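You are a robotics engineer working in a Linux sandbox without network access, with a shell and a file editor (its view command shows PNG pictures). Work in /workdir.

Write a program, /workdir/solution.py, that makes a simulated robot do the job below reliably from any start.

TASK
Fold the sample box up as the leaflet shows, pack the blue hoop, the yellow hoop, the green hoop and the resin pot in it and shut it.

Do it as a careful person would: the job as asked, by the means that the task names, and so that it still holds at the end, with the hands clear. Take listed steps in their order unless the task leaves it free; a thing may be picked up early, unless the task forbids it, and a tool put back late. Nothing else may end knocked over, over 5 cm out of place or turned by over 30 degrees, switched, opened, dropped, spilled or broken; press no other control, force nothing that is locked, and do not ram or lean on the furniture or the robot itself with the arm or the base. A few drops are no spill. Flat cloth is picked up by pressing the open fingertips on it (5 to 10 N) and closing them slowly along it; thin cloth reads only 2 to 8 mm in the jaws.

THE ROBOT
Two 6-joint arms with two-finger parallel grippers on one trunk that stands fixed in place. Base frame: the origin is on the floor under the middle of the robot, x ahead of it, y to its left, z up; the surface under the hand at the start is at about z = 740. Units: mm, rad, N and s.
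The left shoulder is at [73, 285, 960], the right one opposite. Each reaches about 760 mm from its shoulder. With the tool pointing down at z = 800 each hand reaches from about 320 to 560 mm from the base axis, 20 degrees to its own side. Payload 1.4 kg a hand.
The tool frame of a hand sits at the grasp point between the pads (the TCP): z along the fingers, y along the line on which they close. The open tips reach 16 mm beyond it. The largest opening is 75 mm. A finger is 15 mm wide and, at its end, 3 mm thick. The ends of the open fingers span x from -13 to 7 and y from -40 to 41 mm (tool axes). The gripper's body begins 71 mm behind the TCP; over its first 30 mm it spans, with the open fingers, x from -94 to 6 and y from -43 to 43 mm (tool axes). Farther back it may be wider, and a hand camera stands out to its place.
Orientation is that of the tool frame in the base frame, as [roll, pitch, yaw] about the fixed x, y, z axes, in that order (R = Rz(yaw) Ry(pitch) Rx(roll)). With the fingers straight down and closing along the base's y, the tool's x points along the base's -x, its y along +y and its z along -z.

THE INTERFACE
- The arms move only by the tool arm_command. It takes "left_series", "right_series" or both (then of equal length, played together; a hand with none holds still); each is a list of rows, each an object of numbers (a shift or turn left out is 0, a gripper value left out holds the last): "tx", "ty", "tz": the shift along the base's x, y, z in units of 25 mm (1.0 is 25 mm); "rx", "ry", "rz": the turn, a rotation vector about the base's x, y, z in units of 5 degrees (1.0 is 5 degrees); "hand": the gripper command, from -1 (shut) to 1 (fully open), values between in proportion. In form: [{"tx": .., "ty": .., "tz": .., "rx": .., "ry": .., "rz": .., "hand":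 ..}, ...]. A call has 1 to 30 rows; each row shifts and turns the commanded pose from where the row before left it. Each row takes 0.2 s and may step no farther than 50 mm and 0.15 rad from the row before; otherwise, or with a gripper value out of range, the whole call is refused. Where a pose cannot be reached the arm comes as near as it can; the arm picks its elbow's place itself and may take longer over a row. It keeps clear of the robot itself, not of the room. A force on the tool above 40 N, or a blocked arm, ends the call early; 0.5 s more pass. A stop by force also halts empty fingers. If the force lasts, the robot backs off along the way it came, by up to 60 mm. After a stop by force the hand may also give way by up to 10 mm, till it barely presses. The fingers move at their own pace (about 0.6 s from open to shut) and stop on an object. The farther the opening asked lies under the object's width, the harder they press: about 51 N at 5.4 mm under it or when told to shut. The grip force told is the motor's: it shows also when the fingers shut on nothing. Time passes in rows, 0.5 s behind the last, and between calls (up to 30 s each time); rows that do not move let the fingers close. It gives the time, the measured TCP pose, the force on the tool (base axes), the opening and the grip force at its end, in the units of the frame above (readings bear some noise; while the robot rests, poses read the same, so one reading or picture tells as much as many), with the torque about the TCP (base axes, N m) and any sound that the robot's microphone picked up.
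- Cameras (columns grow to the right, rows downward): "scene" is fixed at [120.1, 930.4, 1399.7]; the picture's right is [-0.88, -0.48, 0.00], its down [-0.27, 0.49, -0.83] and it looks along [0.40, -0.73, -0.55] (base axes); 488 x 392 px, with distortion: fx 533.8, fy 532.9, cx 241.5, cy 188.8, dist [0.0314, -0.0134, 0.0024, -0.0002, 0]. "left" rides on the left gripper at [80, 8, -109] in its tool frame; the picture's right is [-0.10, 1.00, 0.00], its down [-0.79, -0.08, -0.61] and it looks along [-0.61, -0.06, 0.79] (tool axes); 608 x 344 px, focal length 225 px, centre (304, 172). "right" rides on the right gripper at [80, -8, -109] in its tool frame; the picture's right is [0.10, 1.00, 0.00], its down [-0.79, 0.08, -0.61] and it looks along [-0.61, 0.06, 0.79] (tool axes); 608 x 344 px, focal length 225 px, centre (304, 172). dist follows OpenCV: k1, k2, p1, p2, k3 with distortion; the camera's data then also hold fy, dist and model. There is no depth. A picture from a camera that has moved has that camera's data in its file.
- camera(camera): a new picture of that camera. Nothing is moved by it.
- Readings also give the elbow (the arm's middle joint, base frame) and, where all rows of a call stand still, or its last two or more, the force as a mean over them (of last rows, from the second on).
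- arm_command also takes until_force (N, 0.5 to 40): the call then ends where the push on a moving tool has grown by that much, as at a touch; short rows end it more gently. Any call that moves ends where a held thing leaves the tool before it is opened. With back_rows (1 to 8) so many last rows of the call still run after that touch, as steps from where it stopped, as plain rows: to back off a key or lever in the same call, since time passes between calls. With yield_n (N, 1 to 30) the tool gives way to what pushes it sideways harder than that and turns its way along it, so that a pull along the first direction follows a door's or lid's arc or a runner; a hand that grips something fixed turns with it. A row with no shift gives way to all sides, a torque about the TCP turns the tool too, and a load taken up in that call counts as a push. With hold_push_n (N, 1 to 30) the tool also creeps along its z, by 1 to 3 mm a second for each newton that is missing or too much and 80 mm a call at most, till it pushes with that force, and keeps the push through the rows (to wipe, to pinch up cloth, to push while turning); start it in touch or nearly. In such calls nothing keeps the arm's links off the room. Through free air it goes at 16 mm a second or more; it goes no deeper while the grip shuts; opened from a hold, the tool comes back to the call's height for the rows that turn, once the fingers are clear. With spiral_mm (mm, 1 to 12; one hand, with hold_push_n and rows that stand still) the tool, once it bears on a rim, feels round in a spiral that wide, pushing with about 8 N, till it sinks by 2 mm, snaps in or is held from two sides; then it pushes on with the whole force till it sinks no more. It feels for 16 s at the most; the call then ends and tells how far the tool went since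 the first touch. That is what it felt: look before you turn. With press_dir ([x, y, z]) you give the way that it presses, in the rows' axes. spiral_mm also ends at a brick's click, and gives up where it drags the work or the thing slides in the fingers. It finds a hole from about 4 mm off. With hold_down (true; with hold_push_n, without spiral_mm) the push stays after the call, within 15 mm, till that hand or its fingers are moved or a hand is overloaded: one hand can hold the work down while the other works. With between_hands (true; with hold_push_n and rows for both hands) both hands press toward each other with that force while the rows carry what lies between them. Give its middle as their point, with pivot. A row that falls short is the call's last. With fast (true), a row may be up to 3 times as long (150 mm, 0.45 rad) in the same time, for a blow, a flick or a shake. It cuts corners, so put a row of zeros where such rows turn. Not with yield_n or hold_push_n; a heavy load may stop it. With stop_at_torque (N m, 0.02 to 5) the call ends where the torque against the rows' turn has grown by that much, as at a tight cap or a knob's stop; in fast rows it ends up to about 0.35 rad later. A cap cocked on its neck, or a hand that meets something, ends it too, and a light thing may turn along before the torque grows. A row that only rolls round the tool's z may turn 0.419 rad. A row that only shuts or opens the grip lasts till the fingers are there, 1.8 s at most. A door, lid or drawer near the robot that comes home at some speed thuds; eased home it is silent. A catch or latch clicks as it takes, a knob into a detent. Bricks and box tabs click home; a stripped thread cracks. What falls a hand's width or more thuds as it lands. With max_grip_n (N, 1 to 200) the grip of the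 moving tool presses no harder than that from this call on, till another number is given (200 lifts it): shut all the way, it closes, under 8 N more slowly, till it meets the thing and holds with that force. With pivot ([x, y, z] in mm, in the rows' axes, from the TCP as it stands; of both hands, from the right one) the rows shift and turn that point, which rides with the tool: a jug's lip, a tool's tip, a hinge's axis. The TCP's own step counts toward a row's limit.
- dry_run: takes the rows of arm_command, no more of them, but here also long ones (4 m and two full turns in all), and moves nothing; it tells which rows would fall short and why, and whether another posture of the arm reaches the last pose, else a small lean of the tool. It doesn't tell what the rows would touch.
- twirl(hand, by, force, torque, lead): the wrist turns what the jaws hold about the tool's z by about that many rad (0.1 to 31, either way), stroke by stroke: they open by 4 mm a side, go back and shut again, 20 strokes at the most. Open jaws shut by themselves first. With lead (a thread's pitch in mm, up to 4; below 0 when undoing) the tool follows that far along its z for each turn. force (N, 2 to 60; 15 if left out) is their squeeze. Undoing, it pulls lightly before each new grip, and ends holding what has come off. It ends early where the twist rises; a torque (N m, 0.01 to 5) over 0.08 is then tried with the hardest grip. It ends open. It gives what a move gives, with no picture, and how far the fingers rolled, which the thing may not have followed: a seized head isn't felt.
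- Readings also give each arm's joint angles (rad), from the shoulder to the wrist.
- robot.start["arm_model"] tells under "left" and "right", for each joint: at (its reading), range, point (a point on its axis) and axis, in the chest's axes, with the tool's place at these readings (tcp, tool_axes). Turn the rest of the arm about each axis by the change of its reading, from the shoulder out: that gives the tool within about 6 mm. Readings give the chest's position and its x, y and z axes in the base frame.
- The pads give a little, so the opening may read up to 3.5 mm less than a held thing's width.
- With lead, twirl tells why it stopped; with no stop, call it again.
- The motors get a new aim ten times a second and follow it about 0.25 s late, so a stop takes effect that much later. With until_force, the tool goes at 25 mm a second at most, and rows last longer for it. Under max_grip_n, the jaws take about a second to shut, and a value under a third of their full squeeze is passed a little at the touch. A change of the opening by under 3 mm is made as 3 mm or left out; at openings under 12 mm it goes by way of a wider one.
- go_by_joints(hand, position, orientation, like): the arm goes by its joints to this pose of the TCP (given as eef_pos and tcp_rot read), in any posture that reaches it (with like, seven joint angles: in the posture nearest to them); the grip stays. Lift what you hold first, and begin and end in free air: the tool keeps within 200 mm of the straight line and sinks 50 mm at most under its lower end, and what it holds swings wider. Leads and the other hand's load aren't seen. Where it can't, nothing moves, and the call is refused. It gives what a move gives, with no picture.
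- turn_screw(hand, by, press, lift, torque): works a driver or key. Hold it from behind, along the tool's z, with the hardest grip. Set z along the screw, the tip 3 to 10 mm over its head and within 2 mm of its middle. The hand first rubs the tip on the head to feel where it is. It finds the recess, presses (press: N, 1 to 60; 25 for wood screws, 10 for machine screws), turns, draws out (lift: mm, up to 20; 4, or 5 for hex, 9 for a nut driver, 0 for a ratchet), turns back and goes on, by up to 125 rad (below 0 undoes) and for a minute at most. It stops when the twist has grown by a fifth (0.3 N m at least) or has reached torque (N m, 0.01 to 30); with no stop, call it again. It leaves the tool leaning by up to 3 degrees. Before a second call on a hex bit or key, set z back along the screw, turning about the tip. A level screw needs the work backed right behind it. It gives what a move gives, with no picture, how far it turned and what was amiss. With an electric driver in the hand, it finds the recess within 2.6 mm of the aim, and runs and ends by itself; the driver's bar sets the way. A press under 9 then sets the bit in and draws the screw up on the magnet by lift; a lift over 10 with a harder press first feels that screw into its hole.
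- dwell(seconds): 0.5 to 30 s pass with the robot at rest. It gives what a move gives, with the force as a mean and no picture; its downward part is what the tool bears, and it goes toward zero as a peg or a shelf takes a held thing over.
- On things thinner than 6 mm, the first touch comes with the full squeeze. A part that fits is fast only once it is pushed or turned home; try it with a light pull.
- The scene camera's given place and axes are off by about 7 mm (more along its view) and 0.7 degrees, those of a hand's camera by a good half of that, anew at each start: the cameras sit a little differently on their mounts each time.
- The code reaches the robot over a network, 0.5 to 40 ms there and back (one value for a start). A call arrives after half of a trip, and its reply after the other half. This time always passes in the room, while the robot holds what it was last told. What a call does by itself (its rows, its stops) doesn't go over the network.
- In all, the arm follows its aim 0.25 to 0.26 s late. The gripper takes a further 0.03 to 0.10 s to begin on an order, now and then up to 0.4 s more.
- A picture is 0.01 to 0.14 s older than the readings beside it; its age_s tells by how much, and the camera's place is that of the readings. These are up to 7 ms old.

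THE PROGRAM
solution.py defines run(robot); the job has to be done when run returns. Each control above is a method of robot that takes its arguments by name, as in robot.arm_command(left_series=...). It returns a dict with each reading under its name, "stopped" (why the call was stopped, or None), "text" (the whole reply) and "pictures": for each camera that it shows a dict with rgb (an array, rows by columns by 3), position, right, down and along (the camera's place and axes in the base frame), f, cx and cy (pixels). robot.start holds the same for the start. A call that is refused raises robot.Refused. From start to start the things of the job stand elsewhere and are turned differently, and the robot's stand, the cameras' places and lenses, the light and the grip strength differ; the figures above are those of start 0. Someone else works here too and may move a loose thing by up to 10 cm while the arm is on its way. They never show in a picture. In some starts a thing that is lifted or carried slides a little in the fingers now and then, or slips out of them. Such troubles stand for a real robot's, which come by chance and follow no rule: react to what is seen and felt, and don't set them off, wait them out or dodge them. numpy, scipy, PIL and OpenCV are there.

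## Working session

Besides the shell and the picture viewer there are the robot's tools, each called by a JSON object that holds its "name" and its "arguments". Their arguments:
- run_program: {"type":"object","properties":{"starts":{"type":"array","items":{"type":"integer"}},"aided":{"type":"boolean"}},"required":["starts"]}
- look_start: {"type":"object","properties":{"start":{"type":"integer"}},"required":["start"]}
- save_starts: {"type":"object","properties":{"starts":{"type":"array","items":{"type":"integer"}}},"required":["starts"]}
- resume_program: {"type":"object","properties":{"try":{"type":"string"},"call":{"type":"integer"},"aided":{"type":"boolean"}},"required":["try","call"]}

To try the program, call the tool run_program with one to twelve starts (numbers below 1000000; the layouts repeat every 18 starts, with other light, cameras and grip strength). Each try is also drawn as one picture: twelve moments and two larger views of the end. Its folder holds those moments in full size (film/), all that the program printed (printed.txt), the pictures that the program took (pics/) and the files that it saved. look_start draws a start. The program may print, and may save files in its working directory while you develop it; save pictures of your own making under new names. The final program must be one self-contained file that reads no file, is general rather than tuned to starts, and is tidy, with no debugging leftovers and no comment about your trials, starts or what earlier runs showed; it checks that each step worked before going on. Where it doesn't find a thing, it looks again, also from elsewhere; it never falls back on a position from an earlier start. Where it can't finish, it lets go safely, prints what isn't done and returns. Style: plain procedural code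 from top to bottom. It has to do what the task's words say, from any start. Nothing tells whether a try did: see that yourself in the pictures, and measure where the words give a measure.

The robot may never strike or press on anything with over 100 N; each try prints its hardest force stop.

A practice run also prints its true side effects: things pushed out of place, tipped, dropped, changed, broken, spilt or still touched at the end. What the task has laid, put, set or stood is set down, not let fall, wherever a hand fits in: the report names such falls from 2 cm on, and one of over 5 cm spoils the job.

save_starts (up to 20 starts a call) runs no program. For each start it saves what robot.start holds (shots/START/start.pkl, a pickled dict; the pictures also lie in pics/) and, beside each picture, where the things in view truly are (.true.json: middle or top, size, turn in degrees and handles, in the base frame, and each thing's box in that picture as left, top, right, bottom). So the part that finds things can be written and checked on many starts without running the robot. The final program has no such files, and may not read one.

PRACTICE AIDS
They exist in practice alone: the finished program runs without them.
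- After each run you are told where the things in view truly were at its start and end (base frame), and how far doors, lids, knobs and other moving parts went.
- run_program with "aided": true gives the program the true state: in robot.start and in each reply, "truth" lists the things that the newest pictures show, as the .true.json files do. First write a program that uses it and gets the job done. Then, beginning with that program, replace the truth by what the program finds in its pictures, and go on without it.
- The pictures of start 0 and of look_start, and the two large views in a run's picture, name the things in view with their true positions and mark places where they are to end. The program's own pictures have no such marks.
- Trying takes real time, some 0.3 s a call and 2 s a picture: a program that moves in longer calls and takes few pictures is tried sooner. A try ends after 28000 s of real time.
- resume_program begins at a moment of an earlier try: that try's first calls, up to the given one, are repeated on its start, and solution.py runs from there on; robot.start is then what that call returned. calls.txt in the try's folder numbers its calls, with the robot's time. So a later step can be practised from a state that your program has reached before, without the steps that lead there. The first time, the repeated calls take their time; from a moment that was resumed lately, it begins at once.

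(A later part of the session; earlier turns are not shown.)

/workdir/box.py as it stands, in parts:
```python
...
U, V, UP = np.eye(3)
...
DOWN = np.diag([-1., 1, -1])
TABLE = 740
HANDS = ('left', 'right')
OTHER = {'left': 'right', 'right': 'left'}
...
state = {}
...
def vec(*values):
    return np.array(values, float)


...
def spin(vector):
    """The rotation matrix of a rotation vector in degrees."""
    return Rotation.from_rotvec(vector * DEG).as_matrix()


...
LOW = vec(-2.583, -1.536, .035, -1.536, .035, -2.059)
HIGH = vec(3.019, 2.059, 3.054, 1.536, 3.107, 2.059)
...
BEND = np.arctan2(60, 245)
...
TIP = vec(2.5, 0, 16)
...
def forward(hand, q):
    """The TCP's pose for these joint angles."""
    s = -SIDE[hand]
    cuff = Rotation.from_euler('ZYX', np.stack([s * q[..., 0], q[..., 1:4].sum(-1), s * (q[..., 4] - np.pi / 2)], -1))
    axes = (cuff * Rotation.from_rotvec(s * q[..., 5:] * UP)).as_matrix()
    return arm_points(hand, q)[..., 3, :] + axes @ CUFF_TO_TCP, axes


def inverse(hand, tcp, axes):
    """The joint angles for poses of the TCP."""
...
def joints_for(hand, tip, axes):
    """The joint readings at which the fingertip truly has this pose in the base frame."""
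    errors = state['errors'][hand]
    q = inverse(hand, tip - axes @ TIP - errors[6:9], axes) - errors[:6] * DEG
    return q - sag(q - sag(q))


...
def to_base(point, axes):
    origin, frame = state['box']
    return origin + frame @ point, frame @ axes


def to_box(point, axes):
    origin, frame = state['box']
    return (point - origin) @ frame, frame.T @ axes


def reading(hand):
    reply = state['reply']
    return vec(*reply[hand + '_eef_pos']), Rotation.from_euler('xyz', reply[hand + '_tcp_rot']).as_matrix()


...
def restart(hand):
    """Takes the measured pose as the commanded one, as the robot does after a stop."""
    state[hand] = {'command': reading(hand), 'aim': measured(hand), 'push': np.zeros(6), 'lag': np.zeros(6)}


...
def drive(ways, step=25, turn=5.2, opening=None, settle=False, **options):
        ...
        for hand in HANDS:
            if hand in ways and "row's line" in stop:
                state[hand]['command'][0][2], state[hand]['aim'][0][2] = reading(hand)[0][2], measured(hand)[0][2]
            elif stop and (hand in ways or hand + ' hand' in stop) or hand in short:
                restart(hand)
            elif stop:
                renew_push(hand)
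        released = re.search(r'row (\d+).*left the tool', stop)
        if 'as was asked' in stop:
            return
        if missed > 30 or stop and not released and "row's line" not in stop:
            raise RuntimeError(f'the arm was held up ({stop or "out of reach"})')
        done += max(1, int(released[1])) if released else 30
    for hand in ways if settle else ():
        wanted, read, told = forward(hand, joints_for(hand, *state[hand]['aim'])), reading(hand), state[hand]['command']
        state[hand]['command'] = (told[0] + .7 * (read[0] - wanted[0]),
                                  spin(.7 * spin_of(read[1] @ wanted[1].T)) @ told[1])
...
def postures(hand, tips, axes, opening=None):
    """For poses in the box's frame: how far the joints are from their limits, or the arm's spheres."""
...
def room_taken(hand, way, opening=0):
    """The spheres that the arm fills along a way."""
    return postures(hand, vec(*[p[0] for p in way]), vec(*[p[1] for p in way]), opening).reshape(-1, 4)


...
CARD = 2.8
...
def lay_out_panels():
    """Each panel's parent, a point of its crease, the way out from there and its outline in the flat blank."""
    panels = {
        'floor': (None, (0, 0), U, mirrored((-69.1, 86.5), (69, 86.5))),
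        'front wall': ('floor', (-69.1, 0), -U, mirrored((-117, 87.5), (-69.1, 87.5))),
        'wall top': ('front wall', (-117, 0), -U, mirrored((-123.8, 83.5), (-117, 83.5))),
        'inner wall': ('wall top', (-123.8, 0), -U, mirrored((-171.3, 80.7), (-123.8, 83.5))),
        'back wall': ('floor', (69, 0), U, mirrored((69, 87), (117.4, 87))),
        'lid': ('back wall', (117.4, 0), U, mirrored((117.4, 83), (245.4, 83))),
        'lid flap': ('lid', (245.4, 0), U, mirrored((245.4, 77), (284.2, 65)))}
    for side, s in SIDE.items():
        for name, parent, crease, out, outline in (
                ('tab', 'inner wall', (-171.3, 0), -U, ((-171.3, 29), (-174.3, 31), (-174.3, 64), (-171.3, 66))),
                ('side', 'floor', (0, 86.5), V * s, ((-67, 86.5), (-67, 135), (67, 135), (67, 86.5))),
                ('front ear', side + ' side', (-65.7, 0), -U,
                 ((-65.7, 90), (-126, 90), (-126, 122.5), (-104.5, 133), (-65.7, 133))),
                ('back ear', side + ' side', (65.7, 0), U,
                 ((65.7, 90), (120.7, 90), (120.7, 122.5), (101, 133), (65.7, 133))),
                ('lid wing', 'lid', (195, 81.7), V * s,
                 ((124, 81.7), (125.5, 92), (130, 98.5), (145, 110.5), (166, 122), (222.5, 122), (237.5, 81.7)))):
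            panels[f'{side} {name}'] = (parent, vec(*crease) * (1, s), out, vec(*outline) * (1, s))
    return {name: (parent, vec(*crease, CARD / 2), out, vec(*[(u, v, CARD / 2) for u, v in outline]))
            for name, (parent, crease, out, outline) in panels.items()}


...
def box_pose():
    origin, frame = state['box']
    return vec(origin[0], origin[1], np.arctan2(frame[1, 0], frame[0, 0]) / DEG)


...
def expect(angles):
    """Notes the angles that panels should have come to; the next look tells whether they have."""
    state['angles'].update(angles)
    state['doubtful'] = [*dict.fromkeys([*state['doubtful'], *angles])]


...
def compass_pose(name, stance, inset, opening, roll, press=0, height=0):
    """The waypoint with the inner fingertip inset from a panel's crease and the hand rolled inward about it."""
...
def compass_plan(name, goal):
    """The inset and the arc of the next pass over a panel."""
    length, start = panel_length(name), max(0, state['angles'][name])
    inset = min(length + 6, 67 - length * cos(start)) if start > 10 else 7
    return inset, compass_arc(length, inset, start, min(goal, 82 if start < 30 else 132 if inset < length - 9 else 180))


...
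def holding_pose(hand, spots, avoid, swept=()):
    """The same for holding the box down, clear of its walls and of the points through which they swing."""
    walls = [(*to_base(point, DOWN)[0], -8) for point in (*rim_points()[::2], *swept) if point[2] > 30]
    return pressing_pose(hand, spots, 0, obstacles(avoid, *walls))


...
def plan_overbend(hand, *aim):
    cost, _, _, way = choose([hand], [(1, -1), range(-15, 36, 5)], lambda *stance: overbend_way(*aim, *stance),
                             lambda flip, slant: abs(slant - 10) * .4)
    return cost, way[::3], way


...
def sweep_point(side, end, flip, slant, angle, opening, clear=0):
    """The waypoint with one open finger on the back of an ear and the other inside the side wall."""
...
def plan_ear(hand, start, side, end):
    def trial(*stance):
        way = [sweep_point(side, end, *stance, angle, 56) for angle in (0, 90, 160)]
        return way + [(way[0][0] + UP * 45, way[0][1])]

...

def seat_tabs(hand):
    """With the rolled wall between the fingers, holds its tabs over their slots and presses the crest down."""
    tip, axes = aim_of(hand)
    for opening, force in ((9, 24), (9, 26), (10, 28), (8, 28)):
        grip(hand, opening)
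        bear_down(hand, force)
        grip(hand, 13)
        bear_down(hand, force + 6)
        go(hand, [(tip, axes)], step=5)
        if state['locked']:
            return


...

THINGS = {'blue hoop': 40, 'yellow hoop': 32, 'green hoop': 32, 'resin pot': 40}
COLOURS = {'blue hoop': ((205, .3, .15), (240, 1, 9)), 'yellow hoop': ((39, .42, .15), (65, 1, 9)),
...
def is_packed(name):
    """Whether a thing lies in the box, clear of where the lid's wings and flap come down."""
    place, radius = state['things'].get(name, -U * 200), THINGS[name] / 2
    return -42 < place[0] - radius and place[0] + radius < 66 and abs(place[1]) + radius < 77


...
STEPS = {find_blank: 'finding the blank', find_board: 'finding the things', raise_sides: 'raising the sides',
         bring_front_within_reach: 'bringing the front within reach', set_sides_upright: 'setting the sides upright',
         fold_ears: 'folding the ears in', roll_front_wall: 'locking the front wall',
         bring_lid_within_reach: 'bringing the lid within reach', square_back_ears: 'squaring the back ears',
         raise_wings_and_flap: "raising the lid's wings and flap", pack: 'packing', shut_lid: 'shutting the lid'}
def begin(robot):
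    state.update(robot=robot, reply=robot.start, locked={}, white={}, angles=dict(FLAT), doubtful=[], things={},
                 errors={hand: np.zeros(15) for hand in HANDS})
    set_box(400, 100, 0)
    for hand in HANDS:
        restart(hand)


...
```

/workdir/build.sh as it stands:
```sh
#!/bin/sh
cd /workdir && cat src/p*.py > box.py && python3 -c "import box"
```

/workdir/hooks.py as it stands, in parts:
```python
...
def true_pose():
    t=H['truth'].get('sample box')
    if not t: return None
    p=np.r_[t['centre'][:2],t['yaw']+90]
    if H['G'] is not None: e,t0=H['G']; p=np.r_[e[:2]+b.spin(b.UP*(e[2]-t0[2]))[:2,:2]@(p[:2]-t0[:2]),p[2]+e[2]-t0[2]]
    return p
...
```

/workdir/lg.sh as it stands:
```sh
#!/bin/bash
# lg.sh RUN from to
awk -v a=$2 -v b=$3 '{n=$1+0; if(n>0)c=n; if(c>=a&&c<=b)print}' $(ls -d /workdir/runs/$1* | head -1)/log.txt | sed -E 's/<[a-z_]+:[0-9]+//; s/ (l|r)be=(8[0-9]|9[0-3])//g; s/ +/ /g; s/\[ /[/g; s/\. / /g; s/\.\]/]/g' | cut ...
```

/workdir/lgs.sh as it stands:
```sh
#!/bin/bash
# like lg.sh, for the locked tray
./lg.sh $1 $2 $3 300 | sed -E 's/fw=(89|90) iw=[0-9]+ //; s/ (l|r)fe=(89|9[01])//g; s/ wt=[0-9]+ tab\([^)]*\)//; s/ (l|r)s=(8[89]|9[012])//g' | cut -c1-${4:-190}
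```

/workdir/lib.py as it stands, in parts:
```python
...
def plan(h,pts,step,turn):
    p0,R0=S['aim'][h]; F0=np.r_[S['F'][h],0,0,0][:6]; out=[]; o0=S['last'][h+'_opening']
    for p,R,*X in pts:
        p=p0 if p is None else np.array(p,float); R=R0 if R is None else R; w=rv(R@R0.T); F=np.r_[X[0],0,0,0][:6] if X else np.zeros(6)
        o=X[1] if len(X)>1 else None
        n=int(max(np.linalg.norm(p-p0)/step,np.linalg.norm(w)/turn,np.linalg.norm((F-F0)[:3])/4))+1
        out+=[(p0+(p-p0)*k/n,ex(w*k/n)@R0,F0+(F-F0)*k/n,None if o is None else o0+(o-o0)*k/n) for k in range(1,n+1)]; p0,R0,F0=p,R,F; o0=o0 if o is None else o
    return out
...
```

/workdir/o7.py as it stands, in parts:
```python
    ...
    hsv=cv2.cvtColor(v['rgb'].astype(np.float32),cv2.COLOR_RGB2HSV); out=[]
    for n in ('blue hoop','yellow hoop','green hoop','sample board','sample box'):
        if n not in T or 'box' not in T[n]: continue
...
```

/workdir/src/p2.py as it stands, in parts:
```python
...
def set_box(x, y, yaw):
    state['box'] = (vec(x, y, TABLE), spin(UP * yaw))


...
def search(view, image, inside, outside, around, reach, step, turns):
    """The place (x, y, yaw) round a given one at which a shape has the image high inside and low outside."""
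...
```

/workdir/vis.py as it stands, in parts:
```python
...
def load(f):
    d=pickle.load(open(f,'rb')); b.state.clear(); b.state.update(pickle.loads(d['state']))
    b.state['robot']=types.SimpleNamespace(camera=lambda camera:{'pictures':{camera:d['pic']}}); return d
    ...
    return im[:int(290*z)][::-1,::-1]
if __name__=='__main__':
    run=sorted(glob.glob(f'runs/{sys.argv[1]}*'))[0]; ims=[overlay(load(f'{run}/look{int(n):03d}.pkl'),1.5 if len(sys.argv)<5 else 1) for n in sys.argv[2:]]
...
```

```bash
cd /workdir && ./lgs.sh 094_start5 497 521 150 | grep -v LOOK; cat > t_j.py <<'E'
import pickle,numpy as np,box as b,sys
np.set_printoptions(precision=2,suppress=True,linewidth=200)
d=pickle.load(open('runs/094_start5/look489.pkl','rb')); b.state.update(pickle.loads(d['state'])); b.set_box(397.4,-8.6,81.7); b.state['angles']['left lid wing']=81
print(b.state['errors']['left'])
name='left lid wing'; st=(-1,15,0)
inset,arc=b.compass_plan(name,176); print(inset)
for a,r,o in arc[::12]:
    p=b.compass_pose(name,st,inset,o,r,12); q=b.joints_for('left',*b.to_base(*p[:2])); print(a,round(r),round(o),q)
d=pickle.load(open('runs/094_start5/look503.pkl','rb')); b.state.update(pickle.loads(d['state']))
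p=b.compass_pose('right lid wing',(1,20,0),7,57,-2.6); print(b.joints_for('left',*b.to_base(*p[:2])))
for n in (501,503,509,511):
    s=pickle.loads(pickle.load(open(f'runs/094_start5/look{n}.pkl','rb'))['state']); r=s['reply']; b.state.update(s)
    print(n,r['left_joint angles'],b.inverse('left',*b.reading('left')),s['left']['command'][0]-b.reading('left')[0])
E
python t_j.py
```

```text
497 901s compass_pass:979 L 6 [191.1 43.1 3.5] e [-0.1 7.1 -2 ] F [-1 -3 22] o16.0 g0 | lw=172 
498 905s compass_pass:983 L 18 [191.1 57.1 20.5] e [-2 -1 -3.1] F [2 14 23] o54.7 g0 | lw=100 
499 907s compass_pass:986 L 8 [204.1 30.6 61 ] e [-7.8 -64.5 -34.9] F [-0 4 0] o64.6 g0 | lw=94 
500 909s travel:328 L 8 [191.1 49 150 ] e [-1.1 0.9 -0.6] F [0 -2 1] o74.5 g0 | lw=94 
CHOOSE fold:998 34 left (1, 20, 0)
502 911s travel:328 L 5 [191.2 -48.9 150 ] e [-0.9 -4.4 0.3] F [0 3 -0] o74.5 g0 | lw=94 
504 914s travel:328 L 8 [210.1 -105.3 54.5] e [-0.6 -17.3 2.1] F [-0 3 -0] o56.6 g0 | lw=94 
505 915s touch:352 L 4 [191.2 -102.9 10.9] e [6.4 19.2 -0.9] F [2 -2 4] o56.2 g0 | lw=94 
506 916s touch:353 L 5 [191.2 -102.9 -3.1] e [-1.1 8.7 14.9] F [0 2 1] o56.6 g0 | lw=94 
507 918s let_go:360 L 5 [190.1 -94.2 75 ] e [-4.2 -40.3 -0.4] F [-0 4 -1] o56.6 g0 | lw=94 
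508 920s travel:328 L 8 [191.2 -48.9 150 ] e [5.6 43.6 -1.5] F [-0 -2 1] o74.5 g0 | lw=94 
510 923s travel:328 L 9 [2.6 17.1 185.7] e [-0.7 9.8 0.1] F [1 2 -1] o74.5 g0 | lw=94 
512 926s travel:328 L 9 [210.1 -92.9 54.1] e [4.7 -4.8 -1 ] F [0 3 -0] o74.5 g0 | lw=94 
513 927s touch:352 L 4 [191.2 -90.6 10.5] e [-3 10.8 -2.3] F [1 -2 2] o74.5 g0 | lw=94 
514 928s touch:353 L 5 [191.2 -90.6 -3.5] e [-4.2 1 15.8] F [-0 3 0] o74.5 g0 | lw=94 
515 930s let_go:360 L 5 [187.1 -89.6 75 ] e [-2.5 0.6 1.4] F [-0 3 -0] o74.5 g0 | lw=94 
516 931s travel:328 L 5 [191.2 -48.9 150 ] e [1.4 5.1 -2.4] F [0 -2 0] o74.5 g0 | lw=94 
518 933s travel:328 L 4 [210.1 -86.7 54.1] e [0.6 2 -0.8] F [1 3 0] o74.5 g0 | lw=94 
519 934s touch:352 L 4 [191.2 -84.4 10.5] e [-0.2 0.8 -1.3] F [1 0 1] o74.5 g0 | lw=94 
520 935s touch:353 L 5 [191.2 -84.4 -3.5] e [-0.6 -1.4 9.3] F [1 3 -0] o74.5 g0 | lw=94 
521 937s compass_pass:969 L 4 [191.2 -84.4 5.8] e [-0.8 -0.8 -5.2] F [0 3 17] o74.5 g0 | lw=94 
[-1.28  0.34 -0.08  5.42  0.05 -0.97  2.72  3.19 -4.52 -0.03 -0.03  0.16  2.79  0.42 -6.29]
46.3
81.0 3 56 [ 0.37  0.51  2.09  0.45  1.3  -1.34]
93.0 27 58 [ 0.33  0.87  1.5   1.11  1.24 -1.4 ]
105.0 32 52 [ 0.32  0.98  1.34  1.26  1.23 -1.41]
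117.0 34 44 [ 0.32  1.03  1.25  1.33  1.23 -1.42]
129.0 35 37 [ 0.32  1.06  1.21  1.35  1.23 -1.42]
141.0 33 31 [ 0.32  1.04  1.24  1.32  1.23 -1.42]
153.0 29 26 [ 0.32  0.96  1.36  1.19  1.24 -1.41]
165.0 19 21 [ 0.34  0.8   1.61  0.93  1.26 -1.39]
[ 0.29  1.28  0.65  1.16  1.22 -1.5 ]
501 [0.36, 0.333, 0.0, 1.698, 1.065, 1.292, -1.351] [ 0.36  0.33  1.7   1.06  1.29 -1.35] [2.79 1.44 0.98]
503 [0.295, 0.665, 0.0, 1.201, 1.063, 1.223, -1.487] [ 0.29  0.67  1.2   1.06  1.22 -1.49] [-3.68 -0.77 -1.52]
509 [0.288, 0.665, 0.0, 1.208, 1.25, 1.239, -1.477] [ 0.29  0.66  1.21  1.25  1.24 -1.48] [14.35 -3.08  3.05]
511 [1.014, 0.724, 0.0, 1.075, 1.286, 1.899, -1.443] [ 1.01  0.73  1.07  1.29  1.9  -1.44] [2.69 2.78 0.1 ]
```

```bash
cd /workdir && python - <<'E'
import re,glob,numpy as np
for f in sorted(glob.glob('runs/0[6-9]*/log.txt')):
    n=0
    for l in open(f):
        m=re.search(r'^(\d+) (\d+)s (\S+) ([LR]) \d+ \[([^\]]*)\] e \[([^\]]*)\] F \[([^\]]*)\]',l)
        if not m: continue
        n+=1
        e=np.array(m[6].split(),float); F=np.array(m[7].split(),float)
        if np.linalg.norm(e)>13 and np.linalg.norm(F)<6 and 'touch:353' not in l and 'pick_up' not in l and 'stopped' not in l and 'reach' not in l: print(f[5:16],m[1],m[2],m[3][:24],m[4],m[5],e,F)
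E
cat runs/094_start5/pics/*509* 2>/dev/null | head -c 0; ls runs/094_start5/pics | sed -n 95,112p | tr '\n' ' '
```

```text
067_start0/ 210 388 sweep_ear:1065<fold_ears L 30.1 84.6 31.4 [15.7  5.3  1.1] [ 5.  3. -1.]
067_start3/ 8 16 travel:294<find_blank:71 L   22.4 -111.8   90.3 [ 18.1 -22.7  -8.5] [-0.  2.  1.]
068_start0/ 257 522 sweep_ear:1098<fold_ears R -97.8 -76.4  31.2 [11.5  7.9 -0.2] [2. 3. 2.]
068_start0/ 306 612 let_go:327<roll_front_wa R   0.2 -45.2  75.  [ 7.6 13.5 15.2] [-0. -0. -1.]
068_start0/ 307 614 travel:294<hover:306 R -62.8 -70.   75.  [ 5.4 12.3 15.6] [ 1.  3. -1.]
068_start0/ 312 620 grip:206<lock_front_wall L -64.3  55.   19.9 [-1.2 -5.9 16.1] [-2.  1.  2.]
072_start0/ 307 614 travel:294<hover:306 R -62.8 -70.   75.  [ -4.  -10.1  -9.4] [ 2.  2. -1.]
072_start0/ 310 618 press:1025<lock_front_wa R -62.8 -70.   55.5 [ 12.2  -7.6 -18.3] [1. 0. 2.]
072_start0/ 311 619 lock_front_wall:1205<run R -62.8 -70.   55.5 [ 15.  -11.6 -25.9] [2. 0. 2.]
072_start0/ 313 620 lock_front_wall:1209<run R -62.8 -70.   55.5 [ 14.5 -12.2 -28.8] [-0. -1.  3.]
072_start0/ 314 621 lock_front_wall:1209<run R -62.8 -70.   55.5 [ 14.4 -14.4 -30.8] [-1. -2.  2.]
072_start0/ 315 622 lock_front_wall:1209<run R -62.8 -70.   55.5 [ 15.3 -15.  -33.3] [-1. -1.  3.]
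073_start16 267 536 touch:320<press:1025 R 35.  25.  -0.8 [-5.3  4.  48.6] [-2. -2.  5.]
073_start16 280 566 sweep_ear:1158<fold_ears L -96.4 -76.4  31.2 [ 17.6 -15.5   2. ] [ 2. -5.  2.]
073_start16 364 730 roll_front_wall:1246<run L -111.7   55.    71.2 [11.9 -5.2  1. ] [-2. -0. -0.]
073_start16 374 749 press:1026<lock_front_wa R -62.8 -70.   48.1 [ -0.4 -30.9 -28. ] [0. 0. 2.]
073_start16 375 750 lock_front_wall:1257<run R -62.8 -70.   48.1 [ -2.1 -42.3 -37.8] [-0.  1.  3.]
073_start16 377 752 lock_front_wall:1261<run R -62.8 -70.   48.1 [ -3.2 -53.2 -43. ] [1. 1. 4.]
073_start16 378 752 lock_front_wall:1261<run R -62.8 -70.   48.1 [ -4.7 -55.  -45.1] [-0.  1.  4.]
073_start3/ 8 15 travel:294<find_blank:71 L   22.4 -111.8   90.3 [ 18.8 -22.7  -9.3] [-1.  1. -0.]
086_start0/ 358 672 let_go:350<release_and_l R  20.2 -39.5  75.  [-4.4 21.5 24.1] [ 1.  1. -0.]
086_start0/ 359 673 rise:324<park:336 R  20.2 -39.5 110.  [-5.   8.8  9.5] [-0.  1. -1.]
094_start1/ 261 540 sweep_ear:1259<fold_ears R -26.  -72.   31.3 [ -8.9 -13.1   1.1] [0. 1. 3.]
094_start5/ 27 57 travel:328<find_blank:77 R 105.4 -12.8  77.6 [ 4.7 17.4 -9. ] [-0. -2.  1.]
094_start5/ 29 62 travel:328<find_blank:77 R   99.7 -117.9   64.7 [ -5.  -13.9   6.3] [-0.  1. -1.]
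094_start5/ 499 907 compass_pass:986<fold:10 L 204.1  30.6  61.  [ -7.8 -64.5 -34.9] [-0.  4.  0.]
094_start5/ 504 914 travel:328<compass_pass: L  210.1 -105.3   54.5 [ -0.6 -17.3   2.1] [-0.  3. -0.]
094_start5/ 505 915 touch:352<compass_pass:9 L  191.2 -102.9   10.9 [ 6.4 19.2 -0.9] [ 2. -2.  4.]
094_start5/ 507 918 let_go:360<compass_pass: L 190.1 -94.2  75.  [ -4.2 -40.3  -0.4] [-0.  4. -1.]
094_start5/ 508 920 travel:328<hover:340 L 191.2 -48.9 150.  [ 5.6 43.6 -1.5] [-0. -2.  1.]
469_right.json 469_right.png 472_left.json 472_left.png 486_left.json 486_left.png 499_left.json 499_left.png 512_left.json 512_left.png 527_left.json 527_left.png 542_left.json 542_left.png 554_left.json 554_left.png 556_left.json 556_left.png 
```

```bash
cd /workdir && python - <<'E'
import pickle,numpy as np,box as b
for n in (501,509):
    s=pickle.loads(pickle.load(open(f'runs/094_start5/look{n}.pkl','rb'))['state']); print(s['reply']['text'][:1200]); print()
E
sed -n 497,510p runs/094_start5/calls.txt | tr '\n' ';'; ls runs/094_start5/pics | grep png | sed -n 44,62p | tr '\n' ' '; ls runs/094_start5/film
```

```text
clock: 909.4
left_eef_pos: [389.5, 171.3, 907.9]
left_tcp_rot: [-3.124, 0.281, 1.428]
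left_wrist_force: [1.8, -0.1, 1.3]
left_torque: [0.01, 0.02, 0.0]
left_opening: 74.5
left_grip_force: 0.0
left_joint angles: [0.36, 0.333, 0.0, 1.698, 1.065, 1.292, -1.351]
left_elbow: [160.0, 262.0, 1209.0]
right_eef_pos: [301.0, -334.2, 948.9]
right_tcp_rot: [-3.13, -0.021, 3.08]
right_wrist_force: [0.2, -0.4, -0.4]
right_torque: [0.0, -0.01, 0.01]
right_opening: 74.5
right_grip_force: 0.1
right_joint angles: [-0.12, 0.084, 0.0, 1.866, 1.211, 1.585, -0.059]
right_elbow: [102.2, -305.0, 1223.0]
left joints allow a turn about the tool's z of: [0.698, -3.491]
chest position: [0.1, 0.0, 959.8]
chest axes: [[1.0, 0.0, 0.0], [0.0, 1.0, 0.0], [0.0, 0.0, 1.0]]

clock: 919.8
left_eef_pos: [473.7, 164.2, 907.1]
left_tcp_rot: [-3.13, 0.332, 1.375]
left_wrist_force: [1.6, -0.4, 0.6]
left_torque: [0.01, 0.03, -0.01]
left_opening: 74.5
left_grip_force: 0.1
left_joint angles: [0.288, 0.665, 0.0, 1.208, 1.25, 1.239, -1.477]
left_elbow: [234.9, 248.2, 1167.9]
right_eef_pos: [300.7, -334.0, 948.9]
right_tcp_rot: [-3.13, -0.021, 3.08]
right_wrist_force: [0.5, -0.2, 0.0]
right_torque: [0.01, 0.07, 0.05]
right_opening: 74.5
right_grip_force: 0.0
right_joint angles: [-0.12, 0.084, 0.0, 1.868, 1.211, 1.585, -0.059]
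right_elbow: [102.2, -305.0, 1223.0]
left joints allow a turn about the tool's z of: [0.524, -3.665]
chest position: [0.1, 0.0, 959.8]
chest axes: [[1.0, 0.0, 0.0], [0.0, 1.0, 0.0], [0.0, 0.0, 1.0]]

497 900.8 s arm_command;498 905.1 s arm_command;499 907.3 s arm_command;500 909.4 s arm_command;501 909.5 s camera;502 911.3 s arm_command;503 911.4 s camera;504 913.6 s arm_command;505 915.0 s arm_command;506 916.1 s arm_command;507 917.6 s arm_command;508 919.8 s arm_command;509 919.8 s camera;510 922.9 s arm_command;378_right.png 387_left.png 451_left.png 461_right.png 469_right.png 472_left.png 486_left.png 499_left.png 512_left.png 527_left.png 542_left.png 554_left.png 556_left.png 562_left.png 564_left.png 570_left.png 585_left.png 598_left.png 612_left.png 00_0s.png
01_44s.png
02_101s.png
03_144s.png
04_201s.png
05_317s.png
06_438s.png
07_680s.png
08_798s.png
09_933s.png
10_1149s.png
11_1306s.png
```

```bash
cd /workdir && cat > t_a.py <<'E'
import pickle,numpy as np,box as b,sys,time
from box import *
np.set_printoptions(precision=2,suppress=True,linewidth=200)
def gapinfo(ha,wa,oa,hb,wb,ob):
    A=room_taken(ha,wa,oa); B=room_taken(hb,wb,ob); g=cdist(A[:,:3],B[:,:3])-A[:,3:]-B[:,3]
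    i,j=np.unravel_index(g.argmin(),g.shape); na=len(A)//len(wa); return round(g.min()),'pose',i//na,'sph',i%na-na,j-len(B),A[i],B[j]
for n,ang in ((244,-35),(267,51)):
    d=pickle.load(open(f'runs/094_start1/look{n}.pkl','rb')); state.update(pickle.loads(d['state'])); set_box(*((420.1,124.9,-19.2) if n==244 else (437.8,132.3,-21.6))); state['angles']['right front ear']=ang
    state['angles'].update({'left front ear':88,'right back ear':88,'left back ear':88})
    sign,way=-1,-1
    spots = [vec(-way * u, -sign * v, CARD) for u in (0, 35, 93) for v in (-15, 20, 50)]
    for hand in HANDS:
        t=time.time(); cost,poses,det=plan_ear(hand,ang,sign,way); poses = [(poses[0][0] * (1, 1, 0) + UP * 75, poses[0][1]), *poses]
        more,hold=holding_pose(OTHER[hand],spots,room_taken(hand,poses,56))
        print(n,hand,round(cost),round(more),det[1],hold[0],hold[1][:,2],hold[1][:,0],gapinfo(hand,poses,56,OTHER[hand],[hold],0),round(time.time()-t,1))
        full=[sweep_point(sign,way,*det[1],a,o,c) for a,o,c in ((0,56,0),(60,56,0),(105,56,0),(135,36,0),(172,12,0),(150,25,-.1),(135,33,-.1),(100,44,-.1))]
        print('    full',gapinfo(hand,full,56,OTHER[hand],[hold],0))
E
python t_a.py
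```

```text
244 left 14 212 (1, 0) [ 93.   -15.     5.96] [-0.3   0.64 -0.71] [-0.11 -0.76 -0.64] (-15, 'pose', np.int64(8), 'sph', np.int64(-1), np.int64(-5), array([444.27,  -8.17, 952.13,  34.  ]), array([468.98, -44.77, 987.53,  38.  ])) 0.2
    full (-22, 'pose', np.int64(4), 'sph', np.int64(-1), np.int64(-4), array([461.08,  10.16, 952.59,  34.  ]), array([503.85, -22.6 , 979.78,  48.  ]))
244 right 57 20 (1, 0) [93.   50.    3.86] [ 0.13 -0.22 -0.97] [-0.97  0.15 -0.17] (23, 'pose', np.int64(0), 'sph', np.int64(-1), np.int64(-7), array([410.05, 139.68, 970.2 ,  34.  ]), array([ 430.62,  206.69, 1034.87,   38.  ])) 0.3
    full (35, 'pose', np.int64(6), 'sph', np.int64(-1), np.int64(-6), array([426.57, 124.33, 959.02,  34.  ]), array([ 470.05,  196.45, 1024.46,   38.  ]))
267 left 10 192 (1, 5) [ 93.  -15.    5.4] [-0.13  0.63 -0.77] [-0.67 -0.62 -0.4 ] (-14, 'pose', np.int64(3), 'sph', np.int64(-1), np.int64(-4), array([445.44,   7.61, 961.31,  34.  ]), array([503.72, -25.27, 975.5 ,  48.  ])) 0.2
    full (-15, 'pose', np.int64(4), 'sph', np.int64(-1), np.int64(-4), array([462.41,  25.51, 961.76,  34.  ]), array([503.72, -25.27, 975.5 ,  48.  ]))
267 right 10 6 (1, 5) [ 0.   50.    4.63] [ 0.41 -0.09 -0.91] [-0.91 -0.02 -0.41] (34, 'pose', np.int64(3), 'sph', np.int64(-1), np.int64(-3), array([430.17, 106.91, 966.23,  34.  ]), array([415.88, 216.44, 963.92,  42.  ])) 0.2
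    full (-10, 'pose', np.int64(7), 'sph', np.int64(-1), np.int64(-3), array([405.72, 151.16, 964.2 ,  34.  ]), array([415.88, 216.44, 963.92,  42.  ]))
```

```bash
cd /workdir && cat > mock.py <<'E'
"""kinematic mock: reports reach margins and arm-arm gaps for every layout"""
import sys,json,glob,inspect,time,numpy as np,box as b
from box import *
np.set_printoptions(precision=0,suppress=True,linewidth=200)
def layout(s):
    d={}
    for f in glob.glob(f'shots/{s}/**/*.true.json',recursive=True):
        t=json.load(open(f)); t=t if isinstance(t,list) else t.get('things',t); d.update({x['name']:x for x in t})
    th={n:np.array(d[n]['centre'][:2]) for n in THINGS if n in d}
    if 'sample board' in d: bd=np.r_[d['sample board']['centre'][:2],d['sample board']['yaw']]
    else:
        n=list(th)[0]; yaw=d[n]['yaw']; off={'blue hoop':(-40,-42),'yellow hoop':(40,-42),'green hoop':(-40,42),'resin pot':(40,42)}
        bd=np.r_[th[n]-spin(UP*yaw)[:2,:2]@off[n],yaw]
    off={'blue hoop':(-40,-42),'yellow hoop':(40,-42),'green hoop':(-40,42),'resin pot':(40,42)}
    th={n:th.get(n,bd[:2]+spin(UP*bd[2])[:2,:2]@off[n]) for n in THINGS}
    return np.r_[d['sample box']['centre'][:2],d['sample box']['yaw']+90],bd,th
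W={}
def who():
    fs=[f.function for f in inspect.stack(0) if f.filename.endswith('box.py') and f.function not in('command','drive','go','grip')]
    return '<'.join(fs[:3])
class Robot:
    class Refused(Exception): pass
    def __init__(s):
        s.cmd={'left':(vec(274,14,953),DOWN),'right':(vec(298,-259,982),DOWN)}; s.o={h:75. for h in HANDS}; s.t=0; s.n=0; s.start=s.reply(s.cmd)
    def reply(s,poses,text='',stopped=None):
        r=dict(text=text,stopped=stopped,clock=s.t)
        for h in HANDS:
            r[h+'_eef_pos']=poses[h][0]; r[h+'_tcp_rot']=Rotation.from_matrix(poses[h][1]).as_euler('xyz'); r[h+'_opening']=s.o[h]; r[h+'_wrist_force']=vec(0,0,40)
        return r
    def spheres(s,h,P,R):
        e=state['errors'][h]; state['errors'][h]=0*e; o,f=state['box']; z=postures(h,(P+R@TIP-o)@f,f.T@R,s.o[h]); state['errors'][h]=e; return z
    def arm_command(s,until_force=None,max_grip_n=None,**k):
        w=who(); s.n+=1; seq={}
        for h in HANDS:
            p,R=s.cmd[h]; P=[];Q=[]
            for r in k.get(h+'_series',[{}]):
                p=p+25*vec(*[r.get(x,0) for x in('tx','ty','tz')]); R=spin(5*vec(*[r.get(x,0) for x in('rx','ry','rz')]))@R; P.append(p);Q.append(R)
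                if 'hand' in r:
                    s.o[h]=(r['hand']+1)*37.5
                    if s.o[h]<1 and 'pick_up' in w: s.o[h]=31
                    if s.o[h]==25 and 'compass' in w: s.o[h]=W['o']
            s.cmd[h]=(p,R); seq[h]=(np.array(P),np.array(Q))
        s.t+=.5+.2*max(len(v[0]) for v in seq.values())
        S={h:s.spheres(h,*seq[h]) for h in HANDS}; A,B=S['left'][:,-20:],S['right'][:,-20:]
        gap=(np.linalg.norm(A[:,:,None,:3]-B[:,None,:,:3],axis=-1)-A[:,:,None,3]-B[:,None,:,3]).min()
        A,B=S['left'],S['right']; g2=(np.linalg.norm(A[:,:,None,:3]-B[:,None,:,:3],axis=-1)-A[:,:,None,3]-B[:,None,:,3]).min()
        rec=W['rec'].setdefault(W['step']+':'+w,[9,99,99,99]); rec[1]=min(rec[1],gap); rec[3]=min(rec[3],g2)
        for h in HANDS:
            if h+'_series' in k:
                q=inverse(h,*seq[h]); rec[0]=min(rec[0],np.minimum(np.minimum(q-LOW,HIGH-q).min(),(q[:,2]-BEND).min()/2-.05))
                x,_,z,r=S[h].transpose(2,0,1); rec[2]=min(rec[2],(np.hypot(np.maximum(0,x-158),np.maximum(0,z-852))-r).min())
        poses={}
        for h in HANDS:
            tip,ax=state[h]['aim']; up=UP*6*bool(until_force and h+'_series' in k); poses[h]=forward(h,joints_for(h,tip+up,ax))
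            if up[2]: s.cmd[h]=poses[h]
        return s.reply(poses,'heard: click' if 'seat_tabs' in w else '','as was asked' if until_force else None)
    def dwell(s,seconds): return state['reply']
def look(h):
    if 'back wall' in state['doubtful'] and state['angles']['lid']>80: pass
    for n in state['doubtful']:
        if state['angles'][n]>30 and n=='wall top': state['angles'][n]=28
    state['doubtful']=[]; return True
b.look=look
_cp=b.compass_pass
def cp(hand,name,stance,inset,arc): W['o']=arc[0,2]; _cp(hand,name,stance,inset,arc)
b.compass_pass=cp
def spot(around,reach):
    for n,p in W['things'].items(): state['things'][n]=to_box(vec(*p,TABLE),DOWN)[0]
    return list(THINGS)
b.spot_things=spot
_sd=b.set_down
def sd(tip,axes):
    _sd(tip,axes); n=[n for n in THINGS if not is_packed(n)][0]; W['things'][n]=to_base(tip,DOWN)[0][:2]
b.set_down=sd
_ch=b.cheapest
def run1(s,seed=0,quiet=False):
    pose,bd,th=layout(s); R=Robot(); begin(R); rnd=np.random.default_rng(s+100*seed)
    if seed:
        for h in HANDS: state['errors'][h][:9]=rnd.normal(size=9)*(1.2,1.2,1.2,2.5,2,2,3,3,3)
    set_box(*pose); state['board']=bd; state['first x']=pose[0]; W.update(things=th,rec={}); out=[]; t0=time.time()
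    for h in HANDS: restart(h)
    for f in list(STEPS)[2:]:
        W['step']=f.__name__[:12]
        try: f()
        except RuntimeError as e: out.append(f'FAIL {f.__name__} {e}'); break
        if 'bring' in f.__name__ or 'roll' in f.__name__: out.append(str(box_pose()))
    print(s,pose,*out,f'{R.t:.0f}s {R.n} calls cpu {time.time()-t0:.0f}')
    bad=[(k,v) for k,v in W['rec'].items() if v[0]<.01 or v[1]<LIM or v[2]<3 or v[3]<0]
    for k,v in bad[:7]: print(f'     {k[:70]} joint {v[0]:.2f} arms {v[1]:.0f}/{v[3]:.0f} body {v[2]:.0f}')
LIM=15
if __name__=='__main__':
    for s in sys.argv[2:]: run1(int(s),int(sys.argv[1]))
E
python - <<'E'
s=open('/workdir/src/p4.py').read()
s=s.replace("""        way = [sweep_point(side, end, *stance, angle, 56) for angle in (0, 90, 160)]
        return""","""        way = [sweep_point(side, end, *stance, *step) for step in ((0, 56), (90, 56), (170, 12), (70, 44, -.1))]
        way.append((vec(way[2][0][0] * .7, side * 58, 31), way[0][1]))
        return""")
open('/workdir/src/p4.py','w').write(s)
E
./build.sh; export OMP_NUM_THREADS=1 OPENBLAS_NUM_THREADS=1; (python mock.py 0 0 1 2 3 4 5 6 7 8 > m1.txt 2>&1 &  python mock.py 0 9 10 11 12 13 14 15 16 17 > m2.txt 2>&1; wait); cat m1.txt m2.txt
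```

```text
0 [375.  17.  10.] [415.  70. -20.] [440.  70. -20.] [365. -15.  90.] 932s 499 calls cpu 8
1 [420. 187.  -6.] [415. 125. -20.] [440. 115. -20.] [365.  50.  90.] 937s 498 calls cpu 8
     fold_ears:travel<hover<hold_box joint 0.00 arms 99/99 body 70
     fold_ears:twist_ear<fold_ears joint -0.00 arms 19/19 body 70
2 [311. 146.  -2.] [415.  85. -20.] [440.  70. -20.] [365.  65.  90.] 938s 503 calls cpu 8
3 [456. 174.  13.] [415. 165. -20.] [440. 135. -20.] [376.  40.  90.] 959s 507 calls cpu 8
     fold_ears:travel<hover<hold_box joint -0.03 arms 99/82 body 62
     fold_ears:twist_ear<fold_ears joint -0.03 arms 12/12 body 27
     fold_ears:travel<hover<sweep_ear joint 0.29 arms 11/11 body 55
     fold_ears:sweep_ear<fold_ears joint 0.21 arms 13/13 body 20
4 [332.  39.  -5.] [415.  70. -20.] [440.  70. -20.] [365. -20.  90.] 937s 498 calls cpu 8
5 [360. 105. -37.] [415.  70. -20.] [440.  70. -20.] [365.   0.  90.] 930s 504 calls cpu 8
6 [258. 192.   4.] [415. 115. -20.] [440.  95. -20.] [365.  70.  90.] 956s 505 calls cpu 8
     fold_ears:travel<hover<hold_box joint 0.00 arms 99/99 body 70
     fold_ears:twist_ear<fold_ears joint 0.00 arms 15/15 body 70
7 [411. 194.  15.] [415.  90. -20.] [440.  70. -20.] [365.  20.  90.] 948s 505 calls cpu 9
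8 [473. 239.   0.] [418. 165. -20.] [440. 160. -20.] [393.  10.  90.] 957s 507 calls cpu 10
     fold_ears:travel<hover<hold_box joint -0.03 arms 99/82 body 56
     fold_ears:twist_ear<fold_ears joint -0.03 arms 40/38 body 23
     fold_ears:sweep_ear<fold_ears joint 0.20 arms 15/15 body 21
9 [417. 118.  -6.] [415. 145. -20.] [440. 130. -20.] [365.  20.  90.] 932s 504 calls cpu 8
     fold_ears:travel<hover<hold_box joint 0.01 arms 99/99 body 70
     fold_ears:twist_ear<fold_ears joint 0.00 arms 10/10 body 70
10 [343. 108.  -3.] [415.  70. -20.] [440.  70. -20.] [365.   0.  90.] 934s 504 calls cpu 9
11 [323.  63.  14.] [415.  70. -20.] [440.  70. -20.] [365. -15.  90.] 926s 498 calls cpu 9
12 [316. 181.  13.] [415.  70. -20.] [440.  70. -20.] [365.  50.  90.] 945s 504 calls cpu 8
13 [451. 137.   7.] [415. 135. -20.] [440. 110. -20.] [371.  80.  90.] 931s 504 calls cpu 8
     fold_ears:rise<park<view_from_above joint 0.11 arms 11/11 body 70
14 [459.  78.  -2.] [415.  70. -20.] [440.  70. -20.] [379.  10.  90.] 937s 503 calls cpu 8
15 [352.  97.   7.] [415.  70. -20.] [440.  70. -20.] [365.  30.  90.] 938s 504 calls cpu 8
16 [495. 138.   9.] [440.  75. -20.] [440.  75. -20.] [415.  20.  90.] 946s 500 calls cpu 10
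17 [396.  63.  12.] [415.  70. -20.] [440.  70. -20.] [365. -20.  90.] 924s 496 calls cpu 10
```

```bash
cd /workdir && cat > t_b.py <<'E'
import sys,numpy as np,box as b,mock
from box import *
mock.W.update(rec={}); begin(mock.Robot())
def cost(plan,spots):
    c=[]
    for hand in HANDS:
        k,poses,_=plan(hand); poses=[(poses[0][0]*(1,1,0)+UP*75,poses[0][1]),*poses]
        if k<200: c.append((k+holding_pose(OTHER[hand],spots,room_taken(hand,poses,56))[0],hand[0]))
    return min(c,default=(999,'-'))
for y in map(int,sys.argv[1:]):
  for x in (390,415,440):
    row=[]
    for yaw in (-35,-20,-5,10):
        set_box(x,y,yaw); state['angles'].update({'left side':85,'right side':85}); o=[]
        for sign in (1,-1):
            for way in (1,-1):
                o.append(cost(lambda h:plan_ear(h,-36,sign,way),[vec(-way*u,-sign*v,CARD) for u in (0,35,93) for v in (-15,20,50)]))
        for sign in (1,-1): o.append(cost(lambda h:plan_overbend(h,sign,62,161),[vec(u,-sign*v,CARD) for u in (-35,0,35) for v in (0,25,50)]))
        row.append(f'{yaw:3d}:'+' '.join(f'{c:3.0f}{h}' for c,h in o))
    print(y,x,' | '.join(row),flush=True)
E
export OMP_NUM_THREADS=1 OPENBLAS_NUM_THREADS=1; (python t_b.py 70 130 > m1.txt 2>&1 &  python t_b.py 100 165 > m2.txt 2>&1; wait); cat m1.txt m2.txt
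```

```text
70 390 -35: 20l   2l   2r  49r  14l  24r | -20:  3l   2l   2r  73r  14l  17r |  -5:  2l  15l   9r  36r  21l  17r |  10:  2l  31l  16r  16r  20l  20r
70 415 -35: 19l   2l   2r  67r  15l  28r | -20: 10l   2l   3r  56r  15l  18r |  -5:  3l  11l  13r  27r  22l  18r |  10:  2l  30l  20r  10r  20l  20r
70 440 -35: 42l   2l   3r  70l  21l  37r | -20: 16l   5l   7r  48r  20l  17r |  -5: 10l   7l  15r  22r  22l  17r |  10:  3l  28l  31r   8r  20l  20r
130 390 -35: 20l   2l   2r  55r  14l  23r | -20:  9l   5l   5r  99r  14l  17r |  -5:  2l  22l  18r  40r  20l  17r |  10:  2l  39l  29r  21r  20l  20r
130 415 -35: 19l   2l   3r  73r  19l  29r | -20: 10l   7l  14r  86r  15l  18r |  -5:  2l  19l  29r  34r  21l  18r |  10:  2l  44l 103l  11r  20l  23r
130 440 -35: 37l   8l  18r  75r  27l  36r | -20: 14l  11l  35r  68r  14l  25r |  -5:  5l  17l 109l  25r  22l  27r |  10:  2l  32l 999-   8r  20l  27r
100 390 -35: 12l   2l   2r  55r  14l  23r | -20:  3l   2l   3r  84r  14l  17r |  -5:  2l  19l  13r  40r  20l  17r |  10:  2l  33l  20r  18r  20l  20r
100 415 -35: 23l   2l   2r  69r  15l  28r | -20: 10l   5l   5r  64r  15l  18r |  -5:  3l  17l  17r  35r  22l  18r |  10:  2l  36l  29r  10r  20l  20r
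100 440 -35: 43l   2l   3r  78r  19l  32r | -20: 14l   7l  14r  54r  14l  17r |  -5:  6l  10l  28r  21r  22l  17r |  10:  2l  28l 999-   8r  20l  22r
165 390 -35: 19l   2l  10r  60r  15l  28r | -20: 10l   7l  17r  96r  16l  22r |  -5:  2l  26l  51r  40r  20l  23r |  10:  2l  28l  59l  24r  20l  27r
165 415 -35: 26l   9l  23r  75r  19l 201l | -20: 14l  12l  60r  93r  14l  18r |  -5:  2l  23l  93l  34r  20l  27r |  10:  2l  27l  71l  16r  20l  25r
165 440 -35: 36l  10l  96r  81l  30l 234l | -20: 16l  12l 121l  96r  14l  31r |  -5:  3l  19l  97l  27r  23l  29r |  10:  2l  32l 105l  14r  20l  28r
```

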